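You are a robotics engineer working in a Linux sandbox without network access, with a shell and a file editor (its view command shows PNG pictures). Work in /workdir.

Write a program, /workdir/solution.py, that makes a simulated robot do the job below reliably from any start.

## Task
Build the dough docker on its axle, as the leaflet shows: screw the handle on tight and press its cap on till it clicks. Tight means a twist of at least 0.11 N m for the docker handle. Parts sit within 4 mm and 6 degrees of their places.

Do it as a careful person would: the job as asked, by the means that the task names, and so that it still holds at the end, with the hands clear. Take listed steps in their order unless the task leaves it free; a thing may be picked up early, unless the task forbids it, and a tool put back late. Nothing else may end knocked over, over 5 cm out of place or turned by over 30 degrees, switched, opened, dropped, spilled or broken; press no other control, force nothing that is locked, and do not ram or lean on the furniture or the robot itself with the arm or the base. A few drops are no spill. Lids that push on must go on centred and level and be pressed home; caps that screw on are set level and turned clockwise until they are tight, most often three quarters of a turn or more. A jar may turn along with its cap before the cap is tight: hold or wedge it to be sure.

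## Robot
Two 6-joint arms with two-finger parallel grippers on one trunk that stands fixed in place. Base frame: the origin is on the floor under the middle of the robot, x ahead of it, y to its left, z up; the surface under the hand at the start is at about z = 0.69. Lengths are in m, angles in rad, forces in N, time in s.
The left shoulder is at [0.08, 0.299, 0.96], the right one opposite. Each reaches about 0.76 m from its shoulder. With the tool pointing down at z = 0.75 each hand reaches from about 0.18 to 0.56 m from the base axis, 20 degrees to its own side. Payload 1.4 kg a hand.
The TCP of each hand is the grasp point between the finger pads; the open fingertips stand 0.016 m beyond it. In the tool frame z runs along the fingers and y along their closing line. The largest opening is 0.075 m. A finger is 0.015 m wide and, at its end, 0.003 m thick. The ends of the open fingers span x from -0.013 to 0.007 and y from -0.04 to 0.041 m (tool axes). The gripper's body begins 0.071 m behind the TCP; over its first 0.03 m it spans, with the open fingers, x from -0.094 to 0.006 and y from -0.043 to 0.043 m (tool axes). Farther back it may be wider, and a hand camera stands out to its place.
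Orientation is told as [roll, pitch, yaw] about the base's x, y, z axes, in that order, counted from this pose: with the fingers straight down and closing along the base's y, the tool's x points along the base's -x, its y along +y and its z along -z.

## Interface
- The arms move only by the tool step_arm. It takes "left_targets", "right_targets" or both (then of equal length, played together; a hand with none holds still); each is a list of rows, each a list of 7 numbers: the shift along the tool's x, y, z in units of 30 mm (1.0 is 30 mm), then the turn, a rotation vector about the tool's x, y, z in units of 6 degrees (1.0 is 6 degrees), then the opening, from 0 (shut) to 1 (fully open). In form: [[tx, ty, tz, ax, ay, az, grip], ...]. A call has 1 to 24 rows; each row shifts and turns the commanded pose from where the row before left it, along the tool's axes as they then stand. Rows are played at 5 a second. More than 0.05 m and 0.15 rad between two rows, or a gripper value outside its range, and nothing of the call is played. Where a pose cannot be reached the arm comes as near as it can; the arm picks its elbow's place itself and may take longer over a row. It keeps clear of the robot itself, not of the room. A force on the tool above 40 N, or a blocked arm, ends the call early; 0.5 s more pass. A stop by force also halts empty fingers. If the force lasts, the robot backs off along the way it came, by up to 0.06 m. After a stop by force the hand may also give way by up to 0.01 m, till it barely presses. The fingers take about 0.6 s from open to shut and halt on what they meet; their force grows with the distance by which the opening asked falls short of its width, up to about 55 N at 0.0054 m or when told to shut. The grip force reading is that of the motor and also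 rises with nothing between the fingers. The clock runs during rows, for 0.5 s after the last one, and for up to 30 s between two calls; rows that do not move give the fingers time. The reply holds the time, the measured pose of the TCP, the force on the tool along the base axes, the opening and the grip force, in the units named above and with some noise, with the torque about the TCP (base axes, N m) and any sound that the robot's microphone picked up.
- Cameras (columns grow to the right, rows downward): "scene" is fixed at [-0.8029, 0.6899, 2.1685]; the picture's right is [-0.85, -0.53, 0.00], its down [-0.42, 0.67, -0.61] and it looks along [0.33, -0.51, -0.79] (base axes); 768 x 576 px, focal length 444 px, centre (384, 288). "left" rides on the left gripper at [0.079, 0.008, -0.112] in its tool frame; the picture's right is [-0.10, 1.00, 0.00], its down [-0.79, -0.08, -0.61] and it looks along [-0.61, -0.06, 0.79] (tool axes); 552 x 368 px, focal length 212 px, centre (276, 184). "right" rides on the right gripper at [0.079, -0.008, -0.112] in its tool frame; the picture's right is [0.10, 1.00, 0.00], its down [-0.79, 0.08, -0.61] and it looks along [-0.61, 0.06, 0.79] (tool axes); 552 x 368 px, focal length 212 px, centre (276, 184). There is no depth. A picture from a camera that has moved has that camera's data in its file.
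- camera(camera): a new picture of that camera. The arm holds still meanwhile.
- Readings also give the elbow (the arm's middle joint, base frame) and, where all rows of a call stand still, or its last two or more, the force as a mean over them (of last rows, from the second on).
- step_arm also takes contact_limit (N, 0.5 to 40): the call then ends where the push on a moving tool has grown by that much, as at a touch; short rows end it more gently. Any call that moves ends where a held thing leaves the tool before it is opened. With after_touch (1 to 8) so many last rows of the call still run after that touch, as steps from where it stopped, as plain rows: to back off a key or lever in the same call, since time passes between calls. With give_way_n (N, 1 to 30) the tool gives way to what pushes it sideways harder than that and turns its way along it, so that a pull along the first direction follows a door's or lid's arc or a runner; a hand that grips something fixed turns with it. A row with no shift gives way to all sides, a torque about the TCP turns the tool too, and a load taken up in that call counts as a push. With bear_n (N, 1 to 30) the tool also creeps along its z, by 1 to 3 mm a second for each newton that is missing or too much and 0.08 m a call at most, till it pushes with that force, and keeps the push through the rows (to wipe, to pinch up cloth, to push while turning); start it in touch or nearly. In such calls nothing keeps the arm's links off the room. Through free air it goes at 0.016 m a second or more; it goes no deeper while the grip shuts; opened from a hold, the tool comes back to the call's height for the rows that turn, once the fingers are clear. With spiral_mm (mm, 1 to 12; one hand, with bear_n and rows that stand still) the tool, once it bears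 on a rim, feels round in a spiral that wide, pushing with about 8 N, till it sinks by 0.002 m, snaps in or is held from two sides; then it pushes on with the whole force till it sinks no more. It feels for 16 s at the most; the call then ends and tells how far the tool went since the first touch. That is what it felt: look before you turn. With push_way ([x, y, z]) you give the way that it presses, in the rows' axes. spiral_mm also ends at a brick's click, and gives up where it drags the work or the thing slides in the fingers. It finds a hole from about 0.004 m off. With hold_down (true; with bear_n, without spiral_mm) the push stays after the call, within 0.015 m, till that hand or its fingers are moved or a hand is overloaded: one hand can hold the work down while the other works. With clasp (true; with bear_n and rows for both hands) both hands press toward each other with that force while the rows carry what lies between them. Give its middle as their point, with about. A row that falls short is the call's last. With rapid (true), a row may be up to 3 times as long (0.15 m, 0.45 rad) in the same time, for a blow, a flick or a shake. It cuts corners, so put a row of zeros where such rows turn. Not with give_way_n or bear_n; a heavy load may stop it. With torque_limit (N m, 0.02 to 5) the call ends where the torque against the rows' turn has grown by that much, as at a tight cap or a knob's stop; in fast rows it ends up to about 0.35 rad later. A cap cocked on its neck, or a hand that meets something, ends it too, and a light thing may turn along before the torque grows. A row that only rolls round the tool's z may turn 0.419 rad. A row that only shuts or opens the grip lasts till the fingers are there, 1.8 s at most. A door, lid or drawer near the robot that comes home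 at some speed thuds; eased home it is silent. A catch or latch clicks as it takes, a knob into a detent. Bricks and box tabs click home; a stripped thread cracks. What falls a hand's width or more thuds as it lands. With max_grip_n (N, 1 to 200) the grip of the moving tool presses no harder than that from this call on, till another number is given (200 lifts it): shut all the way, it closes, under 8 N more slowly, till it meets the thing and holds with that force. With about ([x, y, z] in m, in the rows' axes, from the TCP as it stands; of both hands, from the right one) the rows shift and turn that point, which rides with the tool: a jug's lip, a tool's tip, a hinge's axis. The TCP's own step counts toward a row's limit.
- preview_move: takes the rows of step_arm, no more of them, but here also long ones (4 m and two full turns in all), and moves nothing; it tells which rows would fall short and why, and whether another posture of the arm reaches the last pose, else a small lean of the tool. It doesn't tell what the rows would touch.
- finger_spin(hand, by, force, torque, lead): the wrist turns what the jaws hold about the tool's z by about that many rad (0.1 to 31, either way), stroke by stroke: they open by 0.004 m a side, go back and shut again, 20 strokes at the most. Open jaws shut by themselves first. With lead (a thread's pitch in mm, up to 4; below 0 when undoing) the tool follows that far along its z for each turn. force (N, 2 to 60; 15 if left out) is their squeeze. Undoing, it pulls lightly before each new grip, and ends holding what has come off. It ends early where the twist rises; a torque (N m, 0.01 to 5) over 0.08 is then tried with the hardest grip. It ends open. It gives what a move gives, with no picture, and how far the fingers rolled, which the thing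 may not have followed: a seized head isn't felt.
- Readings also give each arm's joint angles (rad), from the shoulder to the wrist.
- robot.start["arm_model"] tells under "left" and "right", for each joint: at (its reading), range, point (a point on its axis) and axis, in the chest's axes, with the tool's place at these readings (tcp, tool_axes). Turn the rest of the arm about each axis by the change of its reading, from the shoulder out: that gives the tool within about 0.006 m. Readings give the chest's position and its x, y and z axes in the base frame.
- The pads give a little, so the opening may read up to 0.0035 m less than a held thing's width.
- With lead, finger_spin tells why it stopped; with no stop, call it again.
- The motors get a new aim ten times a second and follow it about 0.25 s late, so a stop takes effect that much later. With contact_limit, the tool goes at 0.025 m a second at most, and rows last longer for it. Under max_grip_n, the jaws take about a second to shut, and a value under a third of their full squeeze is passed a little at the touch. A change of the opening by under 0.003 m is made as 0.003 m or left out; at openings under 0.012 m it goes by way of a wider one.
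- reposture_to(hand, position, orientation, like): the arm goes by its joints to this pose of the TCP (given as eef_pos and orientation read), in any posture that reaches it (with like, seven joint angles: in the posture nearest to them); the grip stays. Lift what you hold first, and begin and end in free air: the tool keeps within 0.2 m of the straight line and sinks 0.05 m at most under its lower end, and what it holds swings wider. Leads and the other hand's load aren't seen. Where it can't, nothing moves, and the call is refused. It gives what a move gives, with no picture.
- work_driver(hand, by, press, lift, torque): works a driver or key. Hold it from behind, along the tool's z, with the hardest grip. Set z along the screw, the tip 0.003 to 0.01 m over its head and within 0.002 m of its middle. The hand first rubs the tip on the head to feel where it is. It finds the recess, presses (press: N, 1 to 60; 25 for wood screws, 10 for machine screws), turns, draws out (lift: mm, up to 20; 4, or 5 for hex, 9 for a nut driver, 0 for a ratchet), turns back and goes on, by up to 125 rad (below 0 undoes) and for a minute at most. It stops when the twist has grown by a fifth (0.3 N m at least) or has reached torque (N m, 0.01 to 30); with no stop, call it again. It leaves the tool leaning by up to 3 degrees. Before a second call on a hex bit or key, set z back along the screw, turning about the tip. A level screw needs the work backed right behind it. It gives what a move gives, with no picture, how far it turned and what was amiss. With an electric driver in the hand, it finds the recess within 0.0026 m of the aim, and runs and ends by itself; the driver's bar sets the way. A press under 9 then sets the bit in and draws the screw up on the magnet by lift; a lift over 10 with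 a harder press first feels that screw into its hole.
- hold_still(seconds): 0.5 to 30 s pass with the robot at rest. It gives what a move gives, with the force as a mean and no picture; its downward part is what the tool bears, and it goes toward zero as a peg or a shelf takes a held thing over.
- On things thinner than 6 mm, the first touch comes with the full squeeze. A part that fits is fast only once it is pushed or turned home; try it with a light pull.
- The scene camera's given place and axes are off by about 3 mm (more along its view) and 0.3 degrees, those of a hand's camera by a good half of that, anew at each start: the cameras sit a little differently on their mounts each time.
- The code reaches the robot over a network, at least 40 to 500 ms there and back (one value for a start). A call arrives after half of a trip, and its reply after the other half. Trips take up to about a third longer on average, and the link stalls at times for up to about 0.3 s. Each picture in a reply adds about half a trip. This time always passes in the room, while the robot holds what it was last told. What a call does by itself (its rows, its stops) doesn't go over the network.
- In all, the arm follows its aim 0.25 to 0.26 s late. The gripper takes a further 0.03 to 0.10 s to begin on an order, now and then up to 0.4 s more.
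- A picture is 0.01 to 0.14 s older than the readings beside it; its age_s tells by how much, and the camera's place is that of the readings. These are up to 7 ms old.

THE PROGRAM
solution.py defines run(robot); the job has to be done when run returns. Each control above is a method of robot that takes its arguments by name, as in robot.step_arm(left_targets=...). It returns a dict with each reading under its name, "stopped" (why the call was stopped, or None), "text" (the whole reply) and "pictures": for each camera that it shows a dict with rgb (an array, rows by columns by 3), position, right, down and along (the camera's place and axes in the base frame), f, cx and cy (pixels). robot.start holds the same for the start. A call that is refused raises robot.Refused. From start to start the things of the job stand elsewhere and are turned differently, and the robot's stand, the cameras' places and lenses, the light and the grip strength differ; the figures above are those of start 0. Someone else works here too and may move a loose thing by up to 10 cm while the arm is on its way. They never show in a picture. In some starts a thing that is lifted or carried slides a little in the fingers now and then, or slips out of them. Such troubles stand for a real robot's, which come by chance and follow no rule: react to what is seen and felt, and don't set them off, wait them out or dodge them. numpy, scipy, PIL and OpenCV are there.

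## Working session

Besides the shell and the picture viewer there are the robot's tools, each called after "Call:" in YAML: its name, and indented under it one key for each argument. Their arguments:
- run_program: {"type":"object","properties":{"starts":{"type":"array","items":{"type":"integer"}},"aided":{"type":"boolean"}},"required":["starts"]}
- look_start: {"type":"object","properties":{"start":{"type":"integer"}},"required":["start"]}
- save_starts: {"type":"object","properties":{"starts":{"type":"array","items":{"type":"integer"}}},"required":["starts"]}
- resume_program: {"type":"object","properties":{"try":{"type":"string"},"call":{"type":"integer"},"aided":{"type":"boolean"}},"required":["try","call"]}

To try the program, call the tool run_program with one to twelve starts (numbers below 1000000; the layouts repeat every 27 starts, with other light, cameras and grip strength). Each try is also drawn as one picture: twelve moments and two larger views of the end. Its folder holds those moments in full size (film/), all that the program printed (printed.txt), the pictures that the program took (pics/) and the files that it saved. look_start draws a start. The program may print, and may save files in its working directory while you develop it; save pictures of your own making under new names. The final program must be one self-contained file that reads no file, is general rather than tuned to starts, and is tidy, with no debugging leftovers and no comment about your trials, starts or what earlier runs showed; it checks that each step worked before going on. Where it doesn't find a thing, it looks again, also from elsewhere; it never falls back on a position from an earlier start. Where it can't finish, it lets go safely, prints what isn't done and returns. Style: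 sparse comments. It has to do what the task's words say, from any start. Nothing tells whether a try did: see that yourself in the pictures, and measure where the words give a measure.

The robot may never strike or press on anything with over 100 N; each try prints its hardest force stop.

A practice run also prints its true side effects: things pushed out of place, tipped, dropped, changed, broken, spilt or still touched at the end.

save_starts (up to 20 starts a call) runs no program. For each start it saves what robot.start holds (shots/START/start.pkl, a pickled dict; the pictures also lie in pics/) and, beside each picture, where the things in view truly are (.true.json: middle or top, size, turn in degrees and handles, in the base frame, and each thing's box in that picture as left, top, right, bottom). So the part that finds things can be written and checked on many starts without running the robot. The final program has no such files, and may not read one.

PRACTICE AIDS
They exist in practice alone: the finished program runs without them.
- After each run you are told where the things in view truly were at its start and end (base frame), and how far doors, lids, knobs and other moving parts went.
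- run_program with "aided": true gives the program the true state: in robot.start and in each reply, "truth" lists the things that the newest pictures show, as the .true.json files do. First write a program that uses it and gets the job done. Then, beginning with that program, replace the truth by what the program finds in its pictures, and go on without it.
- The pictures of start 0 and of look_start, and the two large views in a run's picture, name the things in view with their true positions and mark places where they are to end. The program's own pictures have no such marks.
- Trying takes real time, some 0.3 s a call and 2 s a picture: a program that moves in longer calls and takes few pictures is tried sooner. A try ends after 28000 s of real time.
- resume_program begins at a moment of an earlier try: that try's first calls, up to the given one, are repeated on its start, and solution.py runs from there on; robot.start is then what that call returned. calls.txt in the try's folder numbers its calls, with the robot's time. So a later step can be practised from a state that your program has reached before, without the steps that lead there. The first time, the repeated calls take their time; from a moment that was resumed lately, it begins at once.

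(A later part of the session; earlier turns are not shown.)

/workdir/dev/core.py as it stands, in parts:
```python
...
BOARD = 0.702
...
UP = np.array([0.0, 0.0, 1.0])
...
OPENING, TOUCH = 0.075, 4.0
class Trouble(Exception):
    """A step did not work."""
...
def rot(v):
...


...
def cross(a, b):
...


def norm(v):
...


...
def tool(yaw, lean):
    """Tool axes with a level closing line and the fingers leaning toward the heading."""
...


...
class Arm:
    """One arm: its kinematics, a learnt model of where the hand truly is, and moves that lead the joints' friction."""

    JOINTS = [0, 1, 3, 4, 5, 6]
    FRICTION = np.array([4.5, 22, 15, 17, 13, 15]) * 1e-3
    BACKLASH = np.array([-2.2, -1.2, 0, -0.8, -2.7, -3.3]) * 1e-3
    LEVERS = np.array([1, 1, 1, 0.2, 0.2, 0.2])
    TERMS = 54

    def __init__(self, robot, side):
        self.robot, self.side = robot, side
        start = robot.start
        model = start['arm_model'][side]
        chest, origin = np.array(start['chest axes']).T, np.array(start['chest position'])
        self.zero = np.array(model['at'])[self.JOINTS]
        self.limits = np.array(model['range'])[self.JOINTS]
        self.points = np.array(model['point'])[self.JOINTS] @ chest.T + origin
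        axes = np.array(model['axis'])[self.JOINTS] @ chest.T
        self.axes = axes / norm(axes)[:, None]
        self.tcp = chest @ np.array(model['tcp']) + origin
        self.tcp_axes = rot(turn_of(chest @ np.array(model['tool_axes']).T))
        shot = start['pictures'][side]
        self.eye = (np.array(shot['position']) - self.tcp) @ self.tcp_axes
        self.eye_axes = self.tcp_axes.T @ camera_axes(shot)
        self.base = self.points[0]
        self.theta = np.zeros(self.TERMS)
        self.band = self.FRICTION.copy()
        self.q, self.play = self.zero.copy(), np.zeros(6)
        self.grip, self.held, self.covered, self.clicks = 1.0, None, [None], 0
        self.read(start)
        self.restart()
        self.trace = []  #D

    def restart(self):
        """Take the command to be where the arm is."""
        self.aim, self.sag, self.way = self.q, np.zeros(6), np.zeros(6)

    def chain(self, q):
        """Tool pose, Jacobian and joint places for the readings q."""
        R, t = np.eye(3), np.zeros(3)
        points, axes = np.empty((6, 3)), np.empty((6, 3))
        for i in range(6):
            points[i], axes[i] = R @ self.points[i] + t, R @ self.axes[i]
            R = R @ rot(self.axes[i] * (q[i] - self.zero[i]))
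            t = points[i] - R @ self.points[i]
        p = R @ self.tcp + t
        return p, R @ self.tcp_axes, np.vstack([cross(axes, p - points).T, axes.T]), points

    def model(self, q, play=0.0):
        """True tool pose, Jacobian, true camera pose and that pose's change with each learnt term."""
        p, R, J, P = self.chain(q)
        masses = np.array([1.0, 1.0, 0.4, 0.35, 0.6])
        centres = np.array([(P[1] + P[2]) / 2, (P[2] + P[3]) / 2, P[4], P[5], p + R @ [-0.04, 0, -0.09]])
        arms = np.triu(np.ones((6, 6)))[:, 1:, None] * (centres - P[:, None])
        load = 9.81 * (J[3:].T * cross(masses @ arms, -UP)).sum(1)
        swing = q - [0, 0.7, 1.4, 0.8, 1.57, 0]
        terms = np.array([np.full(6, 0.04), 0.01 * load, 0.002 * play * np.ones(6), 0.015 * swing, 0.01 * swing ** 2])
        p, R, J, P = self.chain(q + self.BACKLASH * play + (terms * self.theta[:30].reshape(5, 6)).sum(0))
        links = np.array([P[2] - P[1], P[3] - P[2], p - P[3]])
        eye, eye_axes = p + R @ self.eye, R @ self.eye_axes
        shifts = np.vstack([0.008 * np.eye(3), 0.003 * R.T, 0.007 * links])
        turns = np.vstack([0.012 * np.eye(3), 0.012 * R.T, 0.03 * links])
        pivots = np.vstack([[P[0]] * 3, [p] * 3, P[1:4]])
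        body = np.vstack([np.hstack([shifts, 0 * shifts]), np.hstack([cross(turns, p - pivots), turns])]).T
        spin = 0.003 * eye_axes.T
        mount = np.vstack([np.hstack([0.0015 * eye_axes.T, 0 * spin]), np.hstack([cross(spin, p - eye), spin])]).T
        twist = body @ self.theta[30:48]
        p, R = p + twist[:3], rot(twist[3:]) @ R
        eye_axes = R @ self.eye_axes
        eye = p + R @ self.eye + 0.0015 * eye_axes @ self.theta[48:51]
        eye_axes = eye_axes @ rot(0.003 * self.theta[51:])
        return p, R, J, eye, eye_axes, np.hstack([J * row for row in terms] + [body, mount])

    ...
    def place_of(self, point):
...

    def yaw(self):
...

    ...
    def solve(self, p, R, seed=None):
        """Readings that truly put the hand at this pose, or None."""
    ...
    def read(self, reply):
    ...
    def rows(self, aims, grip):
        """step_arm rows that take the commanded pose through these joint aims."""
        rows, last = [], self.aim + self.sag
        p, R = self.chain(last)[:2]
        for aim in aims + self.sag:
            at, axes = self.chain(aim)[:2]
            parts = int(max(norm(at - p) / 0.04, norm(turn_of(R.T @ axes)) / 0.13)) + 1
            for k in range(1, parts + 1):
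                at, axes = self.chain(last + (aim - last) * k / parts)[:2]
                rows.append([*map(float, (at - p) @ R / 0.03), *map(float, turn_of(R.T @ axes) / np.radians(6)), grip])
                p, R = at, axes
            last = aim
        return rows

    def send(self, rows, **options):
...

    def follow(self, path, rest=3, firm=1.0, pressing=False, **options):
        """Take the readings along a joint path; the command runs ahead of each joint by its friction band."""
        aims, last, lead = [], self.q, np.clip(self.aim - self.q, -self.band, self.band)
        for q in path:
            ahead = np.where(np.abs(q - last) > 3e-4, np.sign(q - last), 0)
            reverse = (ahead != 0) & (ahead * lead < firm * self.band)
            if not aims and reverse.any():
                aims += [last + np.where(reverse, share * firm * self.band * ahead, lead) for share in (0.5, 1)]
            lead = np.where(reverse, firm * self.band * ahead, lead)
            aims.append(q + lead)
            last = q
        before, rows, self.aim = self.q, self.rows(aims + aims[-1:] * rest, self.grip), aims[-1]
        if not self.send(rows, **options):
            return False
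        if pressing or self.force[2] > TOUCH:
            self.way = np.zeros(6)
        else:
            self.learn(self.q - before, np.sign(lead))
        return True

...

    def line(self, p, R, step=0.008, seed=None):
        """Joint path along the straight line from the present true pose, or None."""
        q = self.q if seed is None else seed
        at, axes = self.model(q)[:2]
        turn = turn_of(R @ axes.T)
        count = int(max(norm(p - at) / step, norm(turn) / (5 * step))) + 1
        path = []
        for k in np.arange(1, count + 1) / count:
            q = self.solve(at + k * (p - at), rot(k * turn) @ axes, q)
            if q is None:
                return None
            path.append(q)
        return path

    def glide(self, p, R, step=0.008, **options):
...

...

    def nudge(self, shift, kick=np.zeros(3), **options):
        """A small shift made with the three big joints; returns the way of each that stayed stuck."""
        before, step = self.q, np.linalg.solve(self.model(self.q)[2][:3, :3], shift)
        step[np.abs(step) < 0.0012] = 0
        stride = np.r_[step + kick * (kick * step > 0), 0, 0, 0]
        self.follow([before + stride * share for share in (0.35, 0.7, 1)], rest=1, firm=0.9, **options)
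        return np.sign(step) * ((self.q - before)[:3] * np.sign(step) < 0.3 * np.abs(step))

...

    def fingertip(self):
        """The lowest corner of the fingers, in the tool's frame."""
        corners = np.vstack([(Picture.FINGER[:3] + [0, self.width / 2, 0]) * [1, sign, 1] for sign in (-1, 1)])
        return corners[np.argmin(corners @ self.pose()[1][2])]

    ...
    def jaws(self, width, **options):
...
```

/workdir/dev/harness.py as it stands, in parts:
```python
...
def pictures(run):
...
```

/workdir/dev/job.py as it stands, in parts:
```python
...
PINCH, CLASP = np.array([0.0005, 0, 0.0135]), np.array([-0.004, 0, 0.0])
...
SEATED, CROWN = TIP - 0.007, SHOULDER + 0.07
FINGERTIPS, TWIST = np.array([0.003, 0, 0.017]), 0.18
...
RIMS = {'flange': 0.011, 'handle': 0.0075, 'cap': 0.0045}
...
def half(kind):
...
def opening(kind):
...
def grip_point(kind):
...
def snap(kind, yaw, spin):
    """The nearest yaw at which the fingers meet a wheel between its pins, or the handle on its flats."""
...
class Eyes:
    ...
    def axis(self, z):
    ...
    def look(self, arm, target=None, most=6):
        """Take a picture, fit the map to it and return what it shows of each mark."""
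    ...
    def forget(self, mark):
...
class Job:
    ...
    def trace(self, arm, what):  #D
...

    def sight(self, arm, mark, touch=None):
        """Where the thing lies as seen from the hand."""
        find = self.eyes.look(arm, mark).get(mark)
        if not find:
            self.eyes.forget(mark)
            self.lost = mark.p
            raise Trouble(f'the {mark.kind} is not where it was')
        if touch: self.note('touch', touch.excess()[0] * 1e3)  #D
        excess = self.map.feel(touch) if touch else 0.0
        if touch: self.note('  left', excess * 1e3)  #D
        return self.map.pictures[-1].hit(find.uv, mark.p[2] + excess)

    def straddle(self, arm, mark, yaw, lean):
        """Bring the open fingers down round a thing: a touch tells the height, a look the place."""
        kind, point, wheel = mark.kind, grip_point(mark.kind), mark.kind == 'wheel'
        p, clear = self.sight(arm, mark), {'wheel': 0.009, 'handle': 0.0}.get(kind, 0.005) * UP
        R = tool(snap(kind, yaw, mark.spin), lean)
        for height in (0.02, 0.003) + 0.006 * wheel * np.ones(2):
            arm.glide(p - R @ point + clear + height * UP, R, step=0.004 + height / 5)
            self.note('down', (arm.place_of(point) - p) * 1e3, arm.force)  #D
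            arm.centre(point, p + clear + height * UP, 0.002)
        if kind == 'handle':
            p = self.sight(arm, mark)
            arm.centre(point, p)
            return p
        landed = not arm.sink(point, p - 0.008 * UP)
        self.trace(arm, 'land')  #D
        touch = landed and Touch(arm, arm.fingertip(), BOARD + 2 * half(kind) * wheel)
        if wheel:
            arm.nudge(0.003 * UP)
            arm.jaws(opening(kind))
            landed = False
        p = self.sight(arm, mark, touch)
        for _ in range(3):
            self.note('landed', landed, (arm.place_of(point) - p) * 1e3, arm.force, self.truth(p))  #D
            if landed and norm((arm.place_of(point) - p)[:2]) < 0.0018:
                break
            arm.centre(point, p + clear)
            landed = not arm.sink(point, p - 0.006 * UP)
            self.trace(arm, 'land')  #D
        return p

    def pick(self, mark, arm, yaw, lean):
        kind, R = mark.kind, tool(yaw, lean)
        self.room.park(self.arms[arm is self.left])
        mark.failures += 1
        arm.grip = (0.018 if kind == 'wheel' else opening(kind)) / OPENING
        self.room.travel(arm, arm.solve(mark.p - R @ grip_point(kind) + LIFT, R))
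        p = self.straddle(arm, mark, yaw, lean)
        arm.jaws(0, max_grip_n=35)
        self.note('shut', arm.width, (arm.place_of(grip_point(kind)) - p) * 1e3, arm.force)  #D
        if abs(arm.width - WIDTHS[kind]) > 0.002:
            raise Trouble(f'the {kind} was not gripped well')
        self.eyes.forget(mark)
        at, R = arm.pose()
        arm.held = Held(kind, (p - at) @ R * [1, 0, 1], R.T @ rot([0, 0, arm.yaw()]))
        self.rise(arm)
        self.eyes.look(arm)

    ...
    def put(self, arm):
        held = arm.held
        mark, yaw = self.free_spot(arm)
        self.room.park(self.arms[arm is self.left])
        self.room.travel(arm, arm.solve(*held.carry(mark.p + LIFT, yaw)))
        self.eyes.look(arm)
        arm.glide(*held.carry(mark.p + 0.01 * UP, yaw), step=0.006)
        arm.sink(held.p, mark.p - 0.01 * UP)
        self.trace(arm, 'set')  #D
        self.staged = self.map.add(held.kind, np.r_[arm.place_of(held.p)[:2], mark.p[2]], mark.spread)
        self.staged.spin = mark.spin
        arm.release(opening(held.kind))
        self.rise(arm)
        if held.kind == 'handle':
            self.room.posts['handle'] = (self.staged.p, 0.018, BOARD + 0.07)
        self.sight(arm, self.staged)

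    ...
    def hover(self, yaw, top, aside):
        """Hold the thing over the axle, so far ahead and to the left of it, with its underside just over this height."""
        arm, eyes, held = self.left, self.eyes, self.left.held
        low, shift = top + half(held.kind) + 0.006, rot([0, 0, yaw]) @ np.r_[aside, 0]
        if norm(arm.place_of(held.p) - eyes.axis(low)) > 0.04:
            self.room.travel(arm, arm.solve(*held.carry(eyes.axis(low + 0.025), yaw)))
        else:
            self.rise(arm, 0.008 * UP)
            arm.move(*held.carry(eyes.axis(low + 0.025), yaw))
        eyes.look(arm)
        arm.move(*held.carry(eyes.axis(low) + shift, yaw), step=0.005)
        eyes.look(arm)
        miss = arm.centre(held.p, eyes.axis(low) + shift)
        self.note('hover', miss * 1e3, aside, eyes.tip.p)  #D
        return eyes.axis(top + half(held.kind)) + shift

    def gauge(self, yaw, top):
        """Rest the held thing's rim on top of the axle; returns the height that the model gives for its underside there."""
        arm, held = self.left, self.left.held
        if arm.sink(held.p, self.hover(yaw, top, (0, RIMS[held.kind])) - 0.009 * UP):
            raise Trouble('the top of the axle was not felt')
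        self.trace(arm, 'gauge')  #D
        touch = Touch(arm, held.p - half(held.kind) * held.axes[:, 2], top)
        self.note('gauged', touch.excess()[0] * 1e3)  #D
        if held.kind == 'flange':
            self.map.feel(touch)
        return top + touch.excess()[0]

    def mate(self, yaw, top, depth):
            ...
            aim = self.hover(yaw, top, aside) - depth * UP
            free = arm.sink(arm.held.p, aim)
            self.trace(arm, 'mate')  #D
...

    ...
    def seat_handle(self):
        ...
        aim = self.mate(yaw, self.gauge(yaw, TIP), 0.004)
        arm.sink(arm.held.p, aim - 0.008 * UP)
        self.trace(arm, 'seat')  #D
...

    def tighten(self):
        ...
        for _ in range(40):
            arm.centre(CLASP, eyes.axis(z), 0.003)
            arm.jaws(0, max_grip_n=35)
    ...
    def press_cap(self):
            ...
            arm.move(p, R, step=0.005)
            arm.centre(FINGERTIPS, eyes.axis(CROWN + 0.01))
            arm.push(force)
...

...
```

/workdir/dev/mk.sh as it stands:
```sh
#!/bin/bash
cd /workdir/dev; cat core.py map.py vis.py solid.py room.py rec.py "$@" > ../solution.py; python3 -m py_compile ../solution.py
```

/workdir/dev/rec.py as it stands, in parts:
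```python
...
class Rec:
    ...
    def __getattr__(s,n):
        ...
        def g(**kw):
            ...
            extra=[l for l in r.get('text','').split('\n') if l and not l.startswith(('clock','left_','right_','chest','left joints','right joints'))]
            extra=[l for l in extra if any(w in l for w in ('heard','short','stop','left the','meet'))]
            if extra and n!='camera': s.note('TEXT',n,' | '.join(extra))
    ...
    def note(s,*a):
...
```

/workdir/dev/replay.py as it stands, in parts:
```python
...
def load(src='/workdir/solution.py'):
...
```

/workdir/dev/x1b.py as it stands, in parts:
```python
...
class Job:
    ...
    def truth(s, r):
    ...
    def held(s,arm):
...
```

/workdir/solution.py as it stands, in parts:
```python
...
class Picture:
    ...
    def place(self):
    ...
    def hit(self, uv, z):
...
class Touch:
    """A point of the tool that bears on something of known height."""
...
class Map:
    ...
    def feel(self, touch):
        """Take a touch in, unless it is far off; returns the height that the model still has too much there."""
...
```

View /tmp/v131.png

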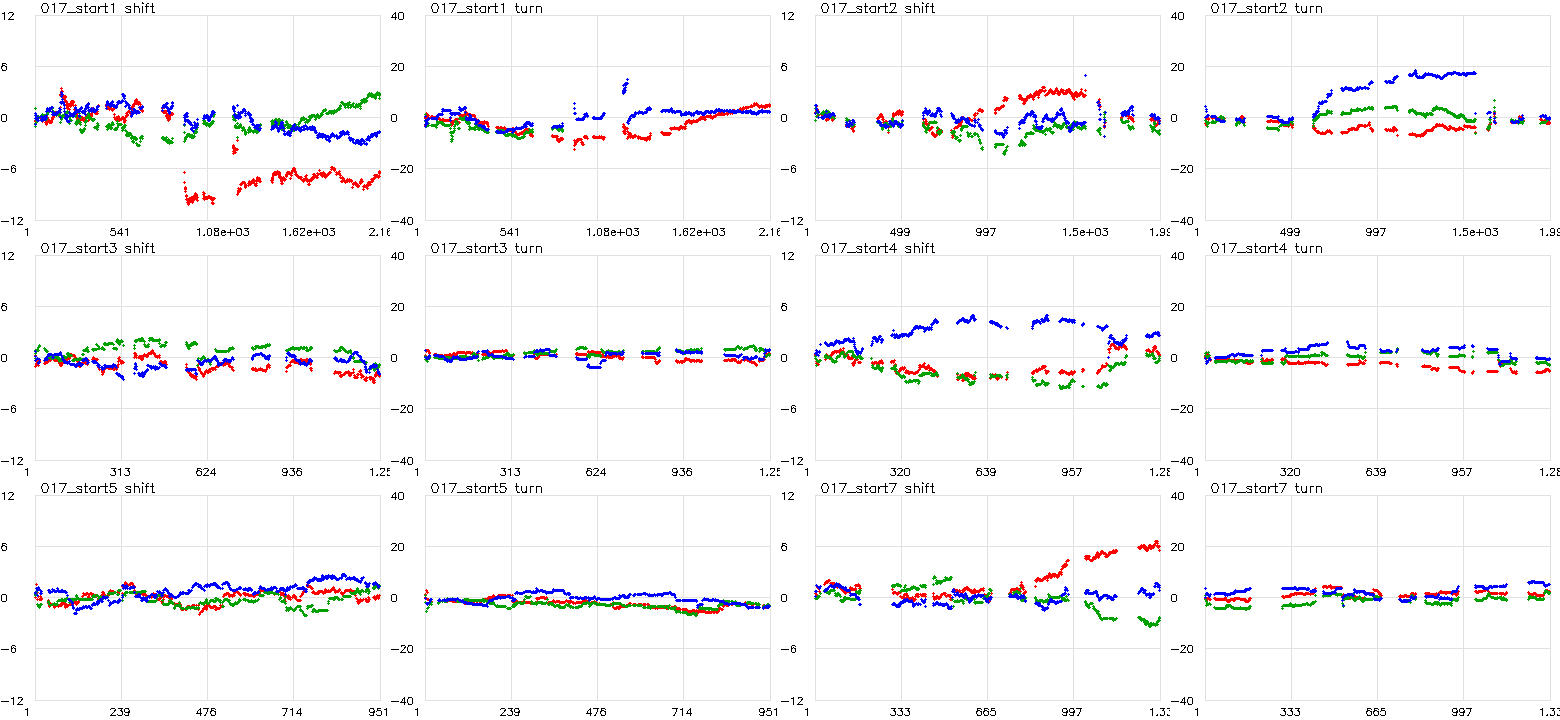

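```bash
cd /workdir/runs; for c in 5:113 5:558 3:115 3:242 3:1147 4:986 4:992 1:571 2:1842 2:1859 4:529; do s=${c%:*}; n=${c#*:}; echo "== $c"; awk -F'[][]' -v n=$n '$2>=n-22 && $2<=n' 017_start$s/notes.txt | grep -E "plan|target|look|land |new" | tail -5 | cut -c1-170; done; python3 ../dev/pics.py 017_start5 /tmp/a.png 2 2 130,90,420,260 113 558;  python3 ../dev/pics.py 017_start3 /tmp/b.png 2 2 130,90,420,260 115 242; python3 ../dev/pics.py 017_start4 /tmp/c.png 2 2 130,90,420,260 986 992; python3 -c "
import cv2,numpy as np
cv2.imwrite('/tmp/v132.png',np.vstack([cv2.imread('/tmp/%s.png'%n) for n in 'abc']))"
```

```text
== 5:113
[94] look left 6 5 0.8718
[110] land 2.7/22.2/-0.4/0.8 5.1/18.2/-1.3/0.9 4.7/16.2/-0.3/1.8 3.4/15.9/2.3/4.9 2.5/15.3/4.7/7.1 eased 2.5/15.7/6.0
[113]    target 0.4395 (np.True_, array([13.8377, -1.1643]))
[113]    new wheel [0.4266 0.2442 0.7066] 0.4395
[113] look left 4 4 2.0898
== 5:558
[541]    target 0.4365 (np.True_, array([ 0.2452, -0.2151]))
[541] look left 3 3 0.2381
[555] land 3.1/23.6/0.0/1.4 0.4/21.1/0.5/0.7 1.5/17.7/0.1/1.1 1.2/14.7/0.1/0.8 2.3/11.2/-0.4/0.5 1.8/8.9/0.3/1.6 0.5/8.7/3.1/3.1 1.9/8.2/5.6/6.7 eased 1.9/8.5/5.4
[558]    target 1.3193 (False, array([7.2047, 7.752 ]))
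[558] look left 2 1 0.0111
== 3:115
[101] look left 3 3 0.9173
[112] land 1.7/22.8/1.4/0.1 0.4/18.3/-0.0/0.7 0.4/16.4/1.1/0.8 1.6/16.1/3.8/2.2 4.0/16.0/6.7/3.8 eased 4.8/16.5/2.3
[115]    target 0.5516 (np.True_, array([-4.972,  5.534]))
[115]    new wheel [0.5044 0.2473 0.7065] 0.5516
[115] look left 2 2 0.3313
== 3:242
[227] look left 4 4 2.1829
[239] land 0.5/23.3/-0.5/0.8 1.4/22.9/2.1/2.1 1.1/17.4/-0.4/0.8 1.1/17.3/2.5/1.5 2.6/16.9/5.2/2.0 3.3/16.6/7.8/2.9 4.3/16.7/10.9/3.8 8.2/16.4/13.6/5.0 eased 8.3/16.8/4.7
[242]    target 0.6097 (np.True_, array([3.2611, 8.1963]))
[242]    new wheel [0.6021 0.203  0.7065] 0.6097
[242] look left 4 3 0.9882
== 3:1147
[1128] look left 2 2 0.5575
[1130] look left 1 1 0.1938
[1144] plan wheel [0.6183 0.344  0.7067] 0.024 ('left', -0.0749, 0.38)
[1147]    target 0.8307 (np.True_, array([-12.1605, -10.0326]))
[1147] look left 1 0 
== 4:986
[965]    target 0.5425 (np.True_, array([-0.9881, -0.5306]))
[965] look left 1 1 0.2288
[983] land 2.5/21.8/-1.7/0.5 2.0/18.3/-2.2/0.1 1.2/17.1/-0.4/1.4 1.1/17.0/2.4/1.3 2.1/16.6/5.1/2.6 4.6/16.8/8.2/3.4 9.1/16.9/11.4/3.2 11.4/16.3/13.7/2.3 14.5/15.2/15.7/4.
[986]    target 0.9257 (False, array([-10.6145,   2.8038]))
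[986] look left 0 0 
== 4:992
[992] plan wheel [0.3017 0.0381 0.7068] 0.0105 ('right', 2.169, 0.7)
[992] plan wheel [0.3486 0.1255 0.7065] 0.0049 ('right', 1.3669, 0.7)
[992] plan wheel [ 0.5489 -0.1243  0.7065] 0.0048 ('right', 0.3707, 0.2)
[992] plan wheel [0.29   0.0557 0.7066] 0.0068 ('left', -0.7416, 0.6)
[992] plan wheel [0.3516 0.1377 0.7064] 0.0053 ('left', -1.8052, 0.7)
== 1:571
[566] plan spacer [ 0.4835 -0.138   0.706 ] 0.0375 ('right', 0.3653, 0.35)
[571]    target 0.9446 (False, array([ 8.6092, -5.9935]))
[571]    new spacer [ 0.4339 -0.0893  0.706 ] 0.5537
[571] look right 6 6 0.6138
[571] plan spacer [ 0.4335 -0.0901  0.706 ] 0.0396 ('left', -0.807, 0.38)
== 2:1842
[1842]    target 0.9124 (False, array([0.5631, 1.3467]))
[1842] look right 5 5 1.1764
[1842] plan spacer [ 0.5222 -0.0603  0.7056] 0.0118 ('right', 0.9587, 0.2)
[1842] plan spacer [ 0.5735 -0.2116  0.706 ] 0.0101 ('right', 2.0909, 0.2)
[1842] plan spacer [ 0.5157 -0.0628  0.7058] 0.0136 ('right', 0.8003, 0.7)
== 2:1859
[1844]    target 0.6867 (np.True_, array([-5.3017,  0.2642]))
[1844] look right 2 2 2.7194
[1858] land 1.6/14.1/1.3/0.7 2.9/9.2/-0.7/2.5 1.9/9.1/2.2/3.5 1.7/9.0/5.2/3.3 3.0/8.6/7.8/5.6 eased 3.3/9.0/3.9
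[1859]    target 0.6788 (np.True_, array([-5.6428, -0.3359]))
[1859] look right 1 1 0.9103
== 4:529
[524]    target 0.431 (np.True_, array([ 1.5836, -1.4348]))
[524] look right 3 3 1.1642
[524] plan spacer [0.3486 0.0109 0.706 ] 0.0277 ('left', -0.7859, 0.45)
[529]    target 0.9213 (False, array([-0.2776,  4.5074]))
[529] look left 4 3 1.2189
```

View /tmp/v132.png

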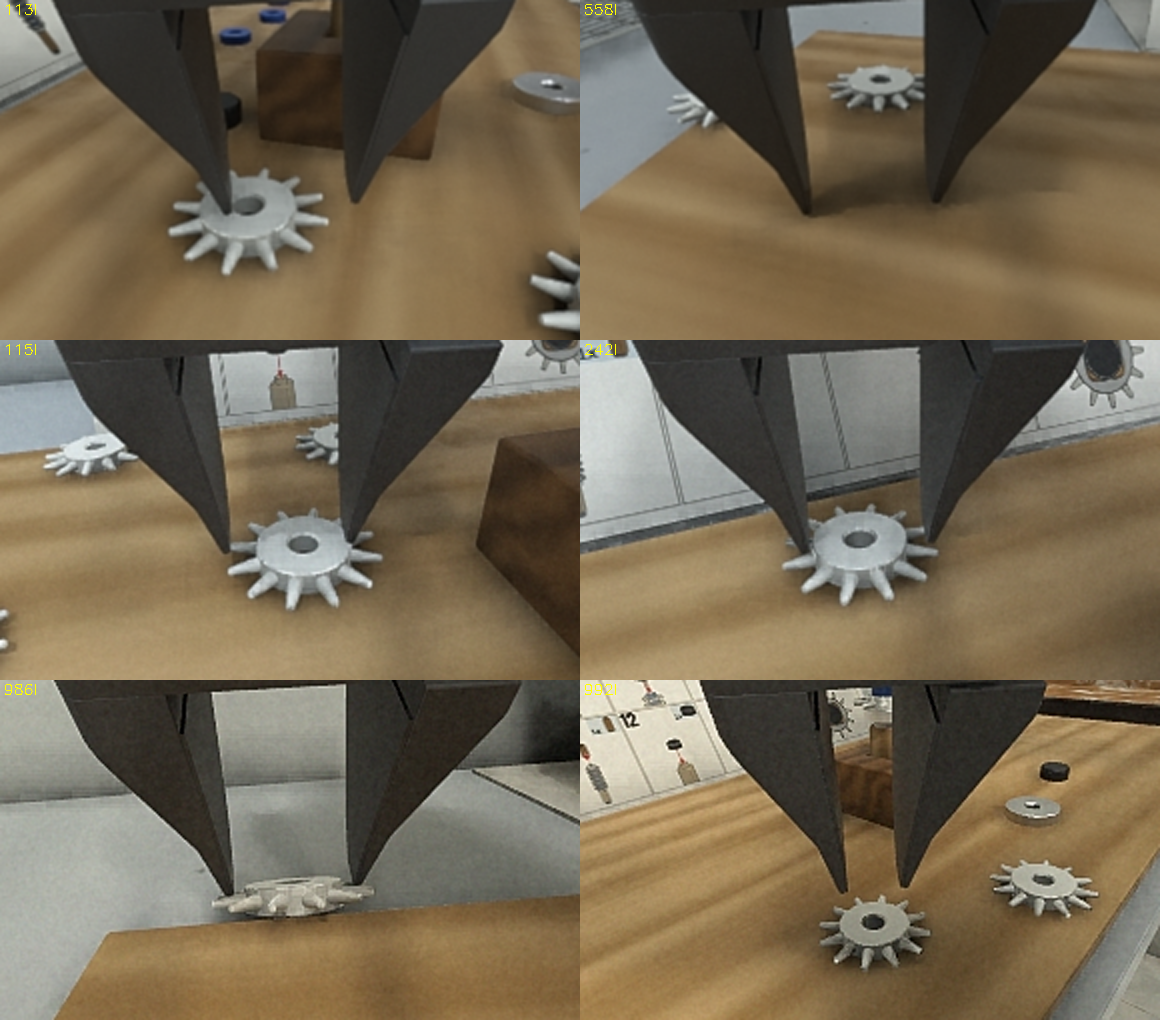

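```bash
cd /tmp/id; cat > p7.py <<'EOF'
import pickle,sys,numpy as np
np.set_printoptions(precision=2,suppress=True,linewidth=220)
D=pickle.load(open('ds.pkl','rb'))
F0,MU,SAG,SC=1e-3*np.array([[5.2,4.5,8.7,14.5,12,12.8],[0,2.5,1.25,0,0,0],[0,-0.3,-0.7,-1,0,0],[2.5,3.5,5,5,3.3,3.6]])
def ways(t):
    turned=t['q0'].copy(); way=np.zeros(6); C=t['C']
    ok=np.ones(6,bool)
    for j in range(6):
        d=np.diff(C[:,j]); d=d[np.abs(d)>2e-4]
        if len(d): way[j]=np.sign(d[-1])
    m=t['q']-t['q0']
    return way*(m*way>0.004)
for T in D.values():
    for t in T: t['way']=ways(t)
def filt(T,qp,qr,rob):
    x=np.zeros(6); P=np.diag([0.002**2]*3+[0.005**2]*3); at=T[0]['p']; inn=[]
    for t in T:
        L=np.eye(6); L[:3,3:]=np.cross(np.eye(3),t['p']-at).T; at=t['p']
        x=L@x; P=L@P@L.T+np.diag([qp**2]*3+[qr**2]*3)*len(t['C'])/6
        if t['stop']: x[:]=0; P=t['J']@t['J'].T*0.02**2; continue
        s=t['way']!=0
        if t['F'][2]>2.5 or not s.any() or t['q'][2]<0.5: continue
        H=np.linalg.inv(t['J'])[s]
        e=(t['C'][-1]-t['q']-t['way']*(F0+MU*np.abs(t['load']))-SAG*t['load'])[s]-H@x
        S=H@P@H.T; n=SC[s]**2*np.maximum(1,e*e/(np.diag(S)+SC[s]**2)/rob)
        K=P@H.T@np.linalg.inv(S+np.diag(n)); x=x+K@e; P=P-K@H@P
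        r=np.full(7,np.nan); r[:6][s]=e; r[6]=t['q'][2]; inn.append(r)
    return inn
for qp,qr,rob in((0.00005,0.0001,6),(0.00012,0.0002,6),(0.00012,0.0005,6),(0.00025,0.0002,6),(0.00025,0.0005,6),(0.0005,0.001,6),(0.00012,0.0002,60),(0.00025,0.0005,60)):
    E=np.array(sum([filt(T,qp,qr,rob) for T in D.values()],[]))
    print(qp,qr,rob,np.nanmean(np.abs(E[E[:,6]>1.1,:6]),0)*1250,np.nanmean(np.abs(E[E[:,6]<1.1,:6]),0)*1250)
EOF
python3 p7.py
```

```text
5e-05 0.0001 6 [3.55 3.91 5.56 5.85 4.06 4.22] [ 2.85  8.42 10.73  9.39  3.89  3.71]
0.00012 0.0002 6 [3.52 3.84 5.47 5.81 3.99 4.21] [ 2.78  8.18 10.72  9.3   3.74  3.66]
0.00012 0.0005 6 [3.52 3.89 5.54 5.95 4.11 4.27] [ 2.79  8.19 10.87  9.34  3.84  3.67]
0.00025 0.0002 6 [3.56 3.89 5.63 5.88 3.97 4.33] [ 2.81  8.02 11.34  9.51  3.73  3.74]
0.00025 0.0005 6 [3.56 3.94 5.67 5.98 4.05 4.37] [ 2.81  8.03 11.42  9.5   3.8   3.73]
0.0005 0.001 6 [3.69 4.14 6.03 6.29 4.26 4.73] [ 2.96  7.96 12.32  9.82  4.02  4.02]
0.00012 0.0002 60 [3.52 3.84 5.5  5.81 4.03 4.23] [ 2.77  7.67 10.88  9.15  3.88  3.71]
0.00025 0.0005 60 [3.57 3.95 5.7  6.02 4.12 4.42] [ 2.82  7.75 11.64  9.3   3.93  3.77]
```

```bash
cd /workdir/dev; cp core.py core_v2.py; cp job.py job_v2.py; python3 - <<'EOF'
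s=open('core.py').read()
def rep(a,b,cnt=1):
    global s
    assert s.count(a)>=1,a
    s=s.replace(a,b)
def between(a,b,new):
    global s
    i=s.index(a); j=s.index(b,i); s=s[:i]+new+s[j:]
rep("""    FRICTION = np.array([4.5, 22, 15, 17, 13, 15]) * 1e-3
""","""    # A sliding joint trails its command by FRICTION and by STRAIN for each N m of load, give or take SCATTER.
    FRICTION = np.array([5.2, 4.5, 8.7, 14.5, 12, 12.8]) * 1e-3
    STRAIN = np.array([0, 2.5, 1.25, 0, 0, 0]) * 1e-3
    SAG = np.array([0, -0.3, -0.7, -1, 0, 0]) * 1e-3
    SCATTER = np.array([3, 3.8, 5.3, 5.5, 3.8, 4]) * 1e-3
    DRIFT = np.diag(np.repeat([5e-5, 1.2e-4], 3) ** 2)
""")
rep("""        self.band = self.FRICTION.copy()
""","")
rep("""        self.restart()
        self.trace""","""        self.restart(0.005)
        self.trace""")
between("    def restart(self):","    def chain(",'''    def restart(self, spread=0.02):
        """Take the command to be about where the arm is."""
        self.anchor, _, J, _ = self.chain(self.q)
        self.aim, self.doubt = self.q, J @ J.T * spread ** 2

''')
between("    def model(self, q","        swing =",'''    @staticmethod
    def load(p, R, J, P):
        """The torque of the arm's weight on each joint."""
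        masses = np.array([1.0, 1.0, 0.4, 0.35, 0.6])
        centres = np.array([(P[1] + P[2]) / 2, (P[2] + P[3]) / 2, P[4], P[5], p + R @ [-0.04, 0, -0.09]])
        arms = np.triu(np.ones((6, 6)))[:, 1:, None] * (centres - P[:, None])
        return 9.81 * (J[3:].T * cross(masses @ arms, -UP)).sum(1)

    def lead(self, q, way):
        """How far the command lies ahead of joints that slide this way."""
        load = self.load(*self.chain(q))
        return way * (self.FRICTION + self.STRAIN * np.abs(load)) + self.SAG * load

    def model(self, q, play=0.0):
        """True tool pose, Jacobian, true camera pose and that pose's change with each learnt term."""
        load = self.load(*self.chain(q))
''')
rep("rows, last = [], self.aim + self.sag","rows, last = [], self.aim")
rep("for aim in aims + self.sag:","for aim in aims:")
between("    def follow(","    def line(",'''    def follow(self, path, rest=3, idle=0.0, pressing=False, **options):
        """Take the readings along a joint path; the command runs ahead of each joint by its friction."""
        aims, last, turned, way = [], self.q, self.q, np.full(6, idle)
        for q in path:
            ahead = np.where(np.abs(q - last) > 3e-4, np.sign(q - last), way)
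            turned, way = np.where(ahead * way < 0, last, turned), ahead
            if not aims:
                start = last + self.lead(last, way)
                aims += [(self.aim + start) / 2, start] * bool(((start - self.aim) * way).max() > 0.006)
            aims.append(q + self.lead(q, way))
            last = q
        rows, self.aim = self.rows(aims + aims[-1:] * rest, self.grip), aims[-1]
        if not self.send(rows, **options):
            return False
        moved = self.q - turned
        self.learn(np.sign(moved) * (np.abs(moved) > 0.004) * (not pressing and self.force[2] < TOUCH), len(rows))
        return True

    def learn(self, way, rows):
        """Joints that have slid lie at the edge of their friction, which tells how far the commanded pose has drifted."""
        p, _, J, _ = self.chain(self.aim)
        carry, by_joint, slid = np.eye(6), np.linalg.inv(J), way != 0
        carry[:3, 3:] = cross(np.eye(3), p - self.anchor).T
        doubt, H = carry @ self.doubt @ carry.T + rows * self.DRIFT, by_joint[slid]
        gain = doubt @ H.T @ np.linalg.inv(H @ doubt @ H.T + np.diag(self.SCATTER[slid] ** 2))
        self.error = np.where(slid, self.aim - self.q - self.lead(self.q, way), np.nan)  #D
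        self.aim = self.aim - by_joint @ gain @ (self.aim - self.q - self.lead(self.q, way))[slid]
        self.anchor, self.doubt = p, doubt - gain @ H @ doubt

''')
between("    def nudge(","    def fingertip(",'''    def rates(self, point, q):
        """Where a point of the tool is, and how it moves with each joint."""
        p, R, J = self.model(q, self.play)[:3]
        return p + R @ point, J[:3] + cross(J[3:].T, R @ point).T

    def nudge(self, *steps, **options):
        """Turn waist, shoulder and elbow by these small steps, one after the other."""
        path = [self.q]
        for step in filter(np.any, steps):
            path += list(path[-1] + np.linspace(0, np.r_[step, 0, 0, 0], int(np.abs(step).max() / 0.008) + 2)[1:])
        if not self.follow(path[1:], rest=1, **options):
            raise Trouble('the hand was stopped')

    def centre(self, point, aim, above=0.0, within=0.001):
        """Set waist and elbow so that the shoulder swings a point of the tool through the aim, and wait so far above it."""
        kick = np.zeros(3)
        for _ in range(12):
            before, step = self.q, np.zeros(3)
            for _ in range(3):
                at, J = self.rates(point, before + np.r_[step, 0, 0, 0])
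                step += np.linalg.solve(J[:, :3], aim - at)
            levers = norm((J[:2, :3] - np.outer(J[:2, 1] / J[2, 1], J[2, :3])).T)
            self.trace.append('(%.1f %.1f %.1f)' % (*(1e3 * step * levers)[::2], 1e3 * (self.place_of(point) - aim)[2]))  #D
            step *= np.abs(step) * levers > within * np.array([0.8, 1, 1])
            low = aim[2] + above - self.place_of(point)[2] - J[2, 2] * step[2]
            step[1] = low / J[2, 1] * (not -0.002 - 0.3 * above < low < 0.0015)
            if not step.any():
                break
            stride = step + kick * (kick * step > 0)
            self.nudge(*[stride * [0, 1, 0], stride * [1, 0, 1]][::1 if low > 0 else -1])
            kick = ((self.q - before)[:3] * np.sign(step) < 0.002) * (kick + 0.003 * np.sign(step)) * (step != 0)

    def sink(self, point, z):
        """Lower a point of the tool by the shoulder alone, the others braced; False where it comes to bear above z."""
        lag, limit = 0.0, 0.009 + 0.3 * self.lead(self.q, 1)[1]
        while lag < limit:
            (at, J), before = self.rates(point, self.q), self.q[1]
            if at[2] < z:
                return True
            step = np.clip((z - at[2]) / J[2, 1], lag + 0.005, limit + 0.006)
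            self.nudge(np.array([0, step, 0]), idle=-0.5 * np.sign(J[2]) * [0, 0, 1, 1, 0, 0], pressing=True)
            lag = max(before + step - self.q[1], 0)
            self.trace.append('%.1f/%.0f/%.1f/[%s]' % (1e3 * (self.place_of(point)[2] - z), 1e3 * lag, self.force[2], ' '.join('%.1f' % x for x in 1e3 * (self.place_of(point) - at)[:2])))  #D
        return False

''')
open('core.py','w').write(s)

s=open('job.py').read()
between("    def sight(","    def pick(",'''    def sight(self, arm, mark, touch=None):
        """Where the thing lies as seen from the hand; a touch counts unless a finger may have met the thing instead."""
        find = self.eyes.look(arm, mark).get(mark)
        if not find:
            self.eyes.forget(mark)
            self.lost = mark.p
            raise Trouble(f'the {mark.kind} is not where it was')
        excess = 0.0
        if touch and abs(self.offset(arm, mark.p)[1]) < 0.005:
            self.note('touch', touch.excess()[0] * 1e3)  #D
            excess = self.map.feel(touch)
        return self.map.pictures[-1].hit(find.uv, mark.p[2] + excess)

    def offset(self, arm, p):
        """How far the fingers are ahead of a place, to its left and above it."""
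        return (arm.place_of(PINCH) - p) @ rot([0, 0, arm.yaw()])

    def land(self, arm, p, floor, above, within):
        """Set the fingertips down either side of a place, on what stands this high there."""
        tip = arm.fingertip()
        arm.centre(PINCH, np.r_[p[:2], floor + (arm.place_of(PINCH) - arm.place_of(tip))[2]], above, within)
        free = arm.sink(tip, floor - 0.007)
        self.trace(arm, 'land')  #D
        self.note('landed', self.offset(arm, p) * 1e3, 'tip %.1f' % (1e3 * (arm.place_of(tip)[2] - floor)), arm.force, self.truth(p))  #D
        return None if free else Touch(arm, tip, floor)

    def straddle(self, arm, mark, yaw, lean):
        """Bring the open fingers down round a thing: a touch tells the height, a look the place."""
        kind, wheel, p = mark.kind, mark.kind == 'wheel', self.sight(arm, mark)
        R = tool(snap(kind, yaw, mark.spin), lean)
        arm.glide(p - R @ grip_point(kind) + 0.022 * UP, R, step=0.006)
        if kind == 'handle':
            p = self.sight(arm, mark)
            arm.glide(p - R @ CLASP, R, step=0.005)
            p = self.sight(arm, mark)
            arm.centre(CLASP, p)
            return p
        touch = self.land(arm, p, BOARD + 0.009 * wheel, 0.008 if wheel else 0.012, 0.002)
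        if wheel:
            arm.centre(PINCH, arm.place_of(PINCH), 0.0045, 1)
            arm.jaws(opening(kind))
        floor = BOARD + 0.0042 * wheel
        for _ in range(3):
            p = self.sight(arm, mark, touch)
            (ahead, aside, _), high = self.offset(arm, p), arm.place_of(arm.fingertip())[2] - floor
            self.note('seen', self.offset(arm, p) * 1e3, high * 1e3)  #D
            if abs(ahead) < 0.002 and abs(aside) < 0.003 and high < 0.0016:
                break
            touch = self.land(arm, p, floor, 0.008 if wheel else 0.005 if abs(aside) < 0.004 else 0.012, 0.001)
            touch = None if wheel else touch
        return p

''')
rep("arm.sink(held.p, mark.p - 0.01 * UP)","arm.sink(held.p, mark.p[2] - 0.01)")
rep("""        miss = arm.centre(held.p, eyes.axis(low) + shift)
        self.note('hover', miss * 1e3, aside, eyes.tip.p)  #D
        return eyes.axis(top + half(held.kind)) + shift
""","""        aim = eyes.axis(top + half(held.kind)) + shift
        arm.centre(held.p, aim, 0.006)
        self.note('hover', aside, eyes.tip.p, self.truth(eyes.axis(0.81)))  #D
        return aim
""")
rep("arm.sink(held.p, self.hover(yaw, top, (0, RIMS[held.kind])) - 0.009 * UP)","arm.sink(held.p, self.hover(yaw, top, (0, RIMS[held.kind]))[2] - 0.009)")
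rep("free = arm.sink(arm.held.p, aim)","free = arm.sink(arm.held.p, aim[2])")
rep("arm.sink(arm.held.p, aim - 0.008 * UP)","arm.sink(arm.held.p, aim[2] - 0.008)")
rep("arm.centre(CLASP, eyes.axis(z), 0.003)","arm.centre(CLASP, eyes.axis(z), within=0.003)")
rep("arm.centre(FINGERTIPS, eyes.axis(CROWN + 0.01))","arm.centre(FINGERTIPS, eyes.axis(CROWN + 0.004), 0.006)")
open('job.py','w').write(s)
s=open('rec.py').read()
rep("if any(w in l for w in ('heard','short','stop','left the','meet'))","if any(w in l for w in ('heard','short','stopped','left the','meet'))")
open('rec.py','w').write(s)
EOF
./mk.sh job.py; grep -n "band\|\.sag\|\.way\|nudge" ../solution.py
```

```text
306:    def nudge(self, *steps, **options):
330:            self.nudge(*[stride * [0, 1, 0], stride * [1, 0, 1]][::1 if low > 0 else -1])
341:            self.nudge(np.array([0, step, 0]), idle=-0.5 * np.sign(J[2]) * [0, 0, 1, 1, 0, 0], pressing=True)
```

Call:
run_program:
  starts: [1,3]
  aided: true

```text
start 1: the program ran to its end; ended at 1923 s after 912 calls; force stops 0; side effects: none; picture: runs/019_start1/film.png
truly, at the start (base frame, m): end flange middle [0.354, 0.075, 0.706], turned -90.0 degrees; pin wheel middle [0.586, 0.107, 0.706], turned 91.0 degrees; spacer ring middle [0.569, -0.07, 0.706], turned -56.0 degrees; pin wheel middle [0.604, 0.249, 0.706], turned -56.0 degrees; spacer ring middle [0.559, -0.14, 0.706], turned -22.0 degrees; pin wheel middle [0.633, 0.392, 0.706], turned 146.0 degrees; spacer ring middle [0.574, -0.21, 0.706], turned 12.0 degrees; pin wheel middle [0.386, 0.266, 0.706], turned -9.0 degrees; spacer ring middle [0.435, -0.097, 0.706], turned -18.0 degrees; pin wheel middle [0.484, 0.265, 0.706], turned 63.0 degrees; spacer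 ring middle [0.479, -0.15, 0.706], turned 80.0 degrees; pin wheel middle [0.421, 0.38, 0.706], turned -168.0 degrees; spacer ring middle [0.494, -0.22, 0.706], turned 114.0 degrees; pin wheel middle [0.433, 0.144, 0.706], turned 132.0 degrees; end flange middle [0.354, -0.005, 0.706], turned 148.0 degrees; docker handle middle [0.534, -0.285, 0.737], turned -90.0 degrees
truly, at the end (base frame, m): end flange middle [0.458, 0.04, 0.779], turned -105.0 degrees; pin wheel middle [0.459, 0.04, 0.805], turned 57.0 degrees; pin wheel middle [0.459, 0.04, 0.856], turned -94.0 degrees; pin wheel middle [0.459, 0.04, 0.889], turned 92.0 degrees; pin wheel middle [0.459, 0.04, 0.839], turned -65.0 degrees; pin wheel middle [0.459, 0.04, 0.822], turned 32.0 degrees; pin wheel middle [0.458, 0.04, 0.872], turned 117.0 degrees; pin wheel middle [0.459, 0.04, 0.788], turned 112.0 degrees; end flange middle [0.459, 0.04, 0.898], turned 149.0 degrees; docker handle middle [0.459, 0.04, 0.942], turned 10.0 degrees; handle cap middle [0.459, 0.04, 0.975], turned 89.0 degrees

start 3: the program ran to its end; ended at 1739 s after 778 calls; force stops 0; side effects: none; picture: runs/019_start3/film.png
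truly, at the start (base frame, m): end flange middle [0.354, 0.175, 0.706], turned -90.0 degrees; pin wheel middle [0.594, 0.201, 0.706], turned 29.0 degrees; spacer ring middle [0.569, 0.03, 0.706], turned -56.0 degrees; pin wheel middle [0.621, 0.337, 0.706], turned -3.0 degrees; spacer ring middle [0.559, -0.04, 0.706], turned -22.0 degrees; pin wheel middle [0.473, 0.51, 0.706], turned -71.0 degrees; spacer ring middle [0.574, -0.11, 0.706], turned 12.0 degrees; pin wheel middle [0.501, 0.248, 0.706], turned 39.0 degrees; spacer ring middle [0.493, 0.062, 0.706], turned 125.0 degrees; pin wheel middle [0.484, 0.365, 0.706], turned 63.0 degrees; spacer ring middle [0.479, -0.05, 0.706], turned 80.0 degrees; pin wheel middle [0.348, 0.414, 0.706], turned 39.0 degrees; spacer ring middle [0.494, -0.12, 0.706], turned 114.0 degrees; pin wheel middle [0.383, 0.321, 0.706], turned -69.0 degrees; end flange middle [0.354, 0.095, 0.706], turned 148.0 degrees; docker handle middle [0.534, -0.185, 0.737], turned -90.0 degrees
truly, at the end (base frame, m): end flange middle [0.459, 0.14, 0.779], turned -119.0 degrees; pin wheel middle [0.459, 0.14, 0.805], turned -1.0 degrees; pin wheel middle [0.459, 0.14, 0.856], turned -61.0 degrees; pin wheel middle [0.459, 0.14, 0.889], turned -150.0 degrees; pin wheel middle [0.459, 0.14, 0.788], turned -1.0 degrees; pin wheel middle [0.459, 0.14, 0.839], turned -3.0 degrees; pin wheel middle [0.459, 0.14, 0.872], turned -32.0 degrees; pin wheel middle [0.459, 0.14, 0.822], turned -120.0 degrees; end flange middle [0.459, 0.14, 0.898], turned 138.0 degrees; docker handle middle [0.459, 0.14, 0.942], turned 24.0 degrees; handle cap middle [0.459, 0.14, 0.975], turned -111.0 degrees; docker axle middle [0.459, 0.14, 0.81], turned -90.0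 degrees; floured tray middle [0.552, -0.524, 0.707], turned -92.0 degrees
```

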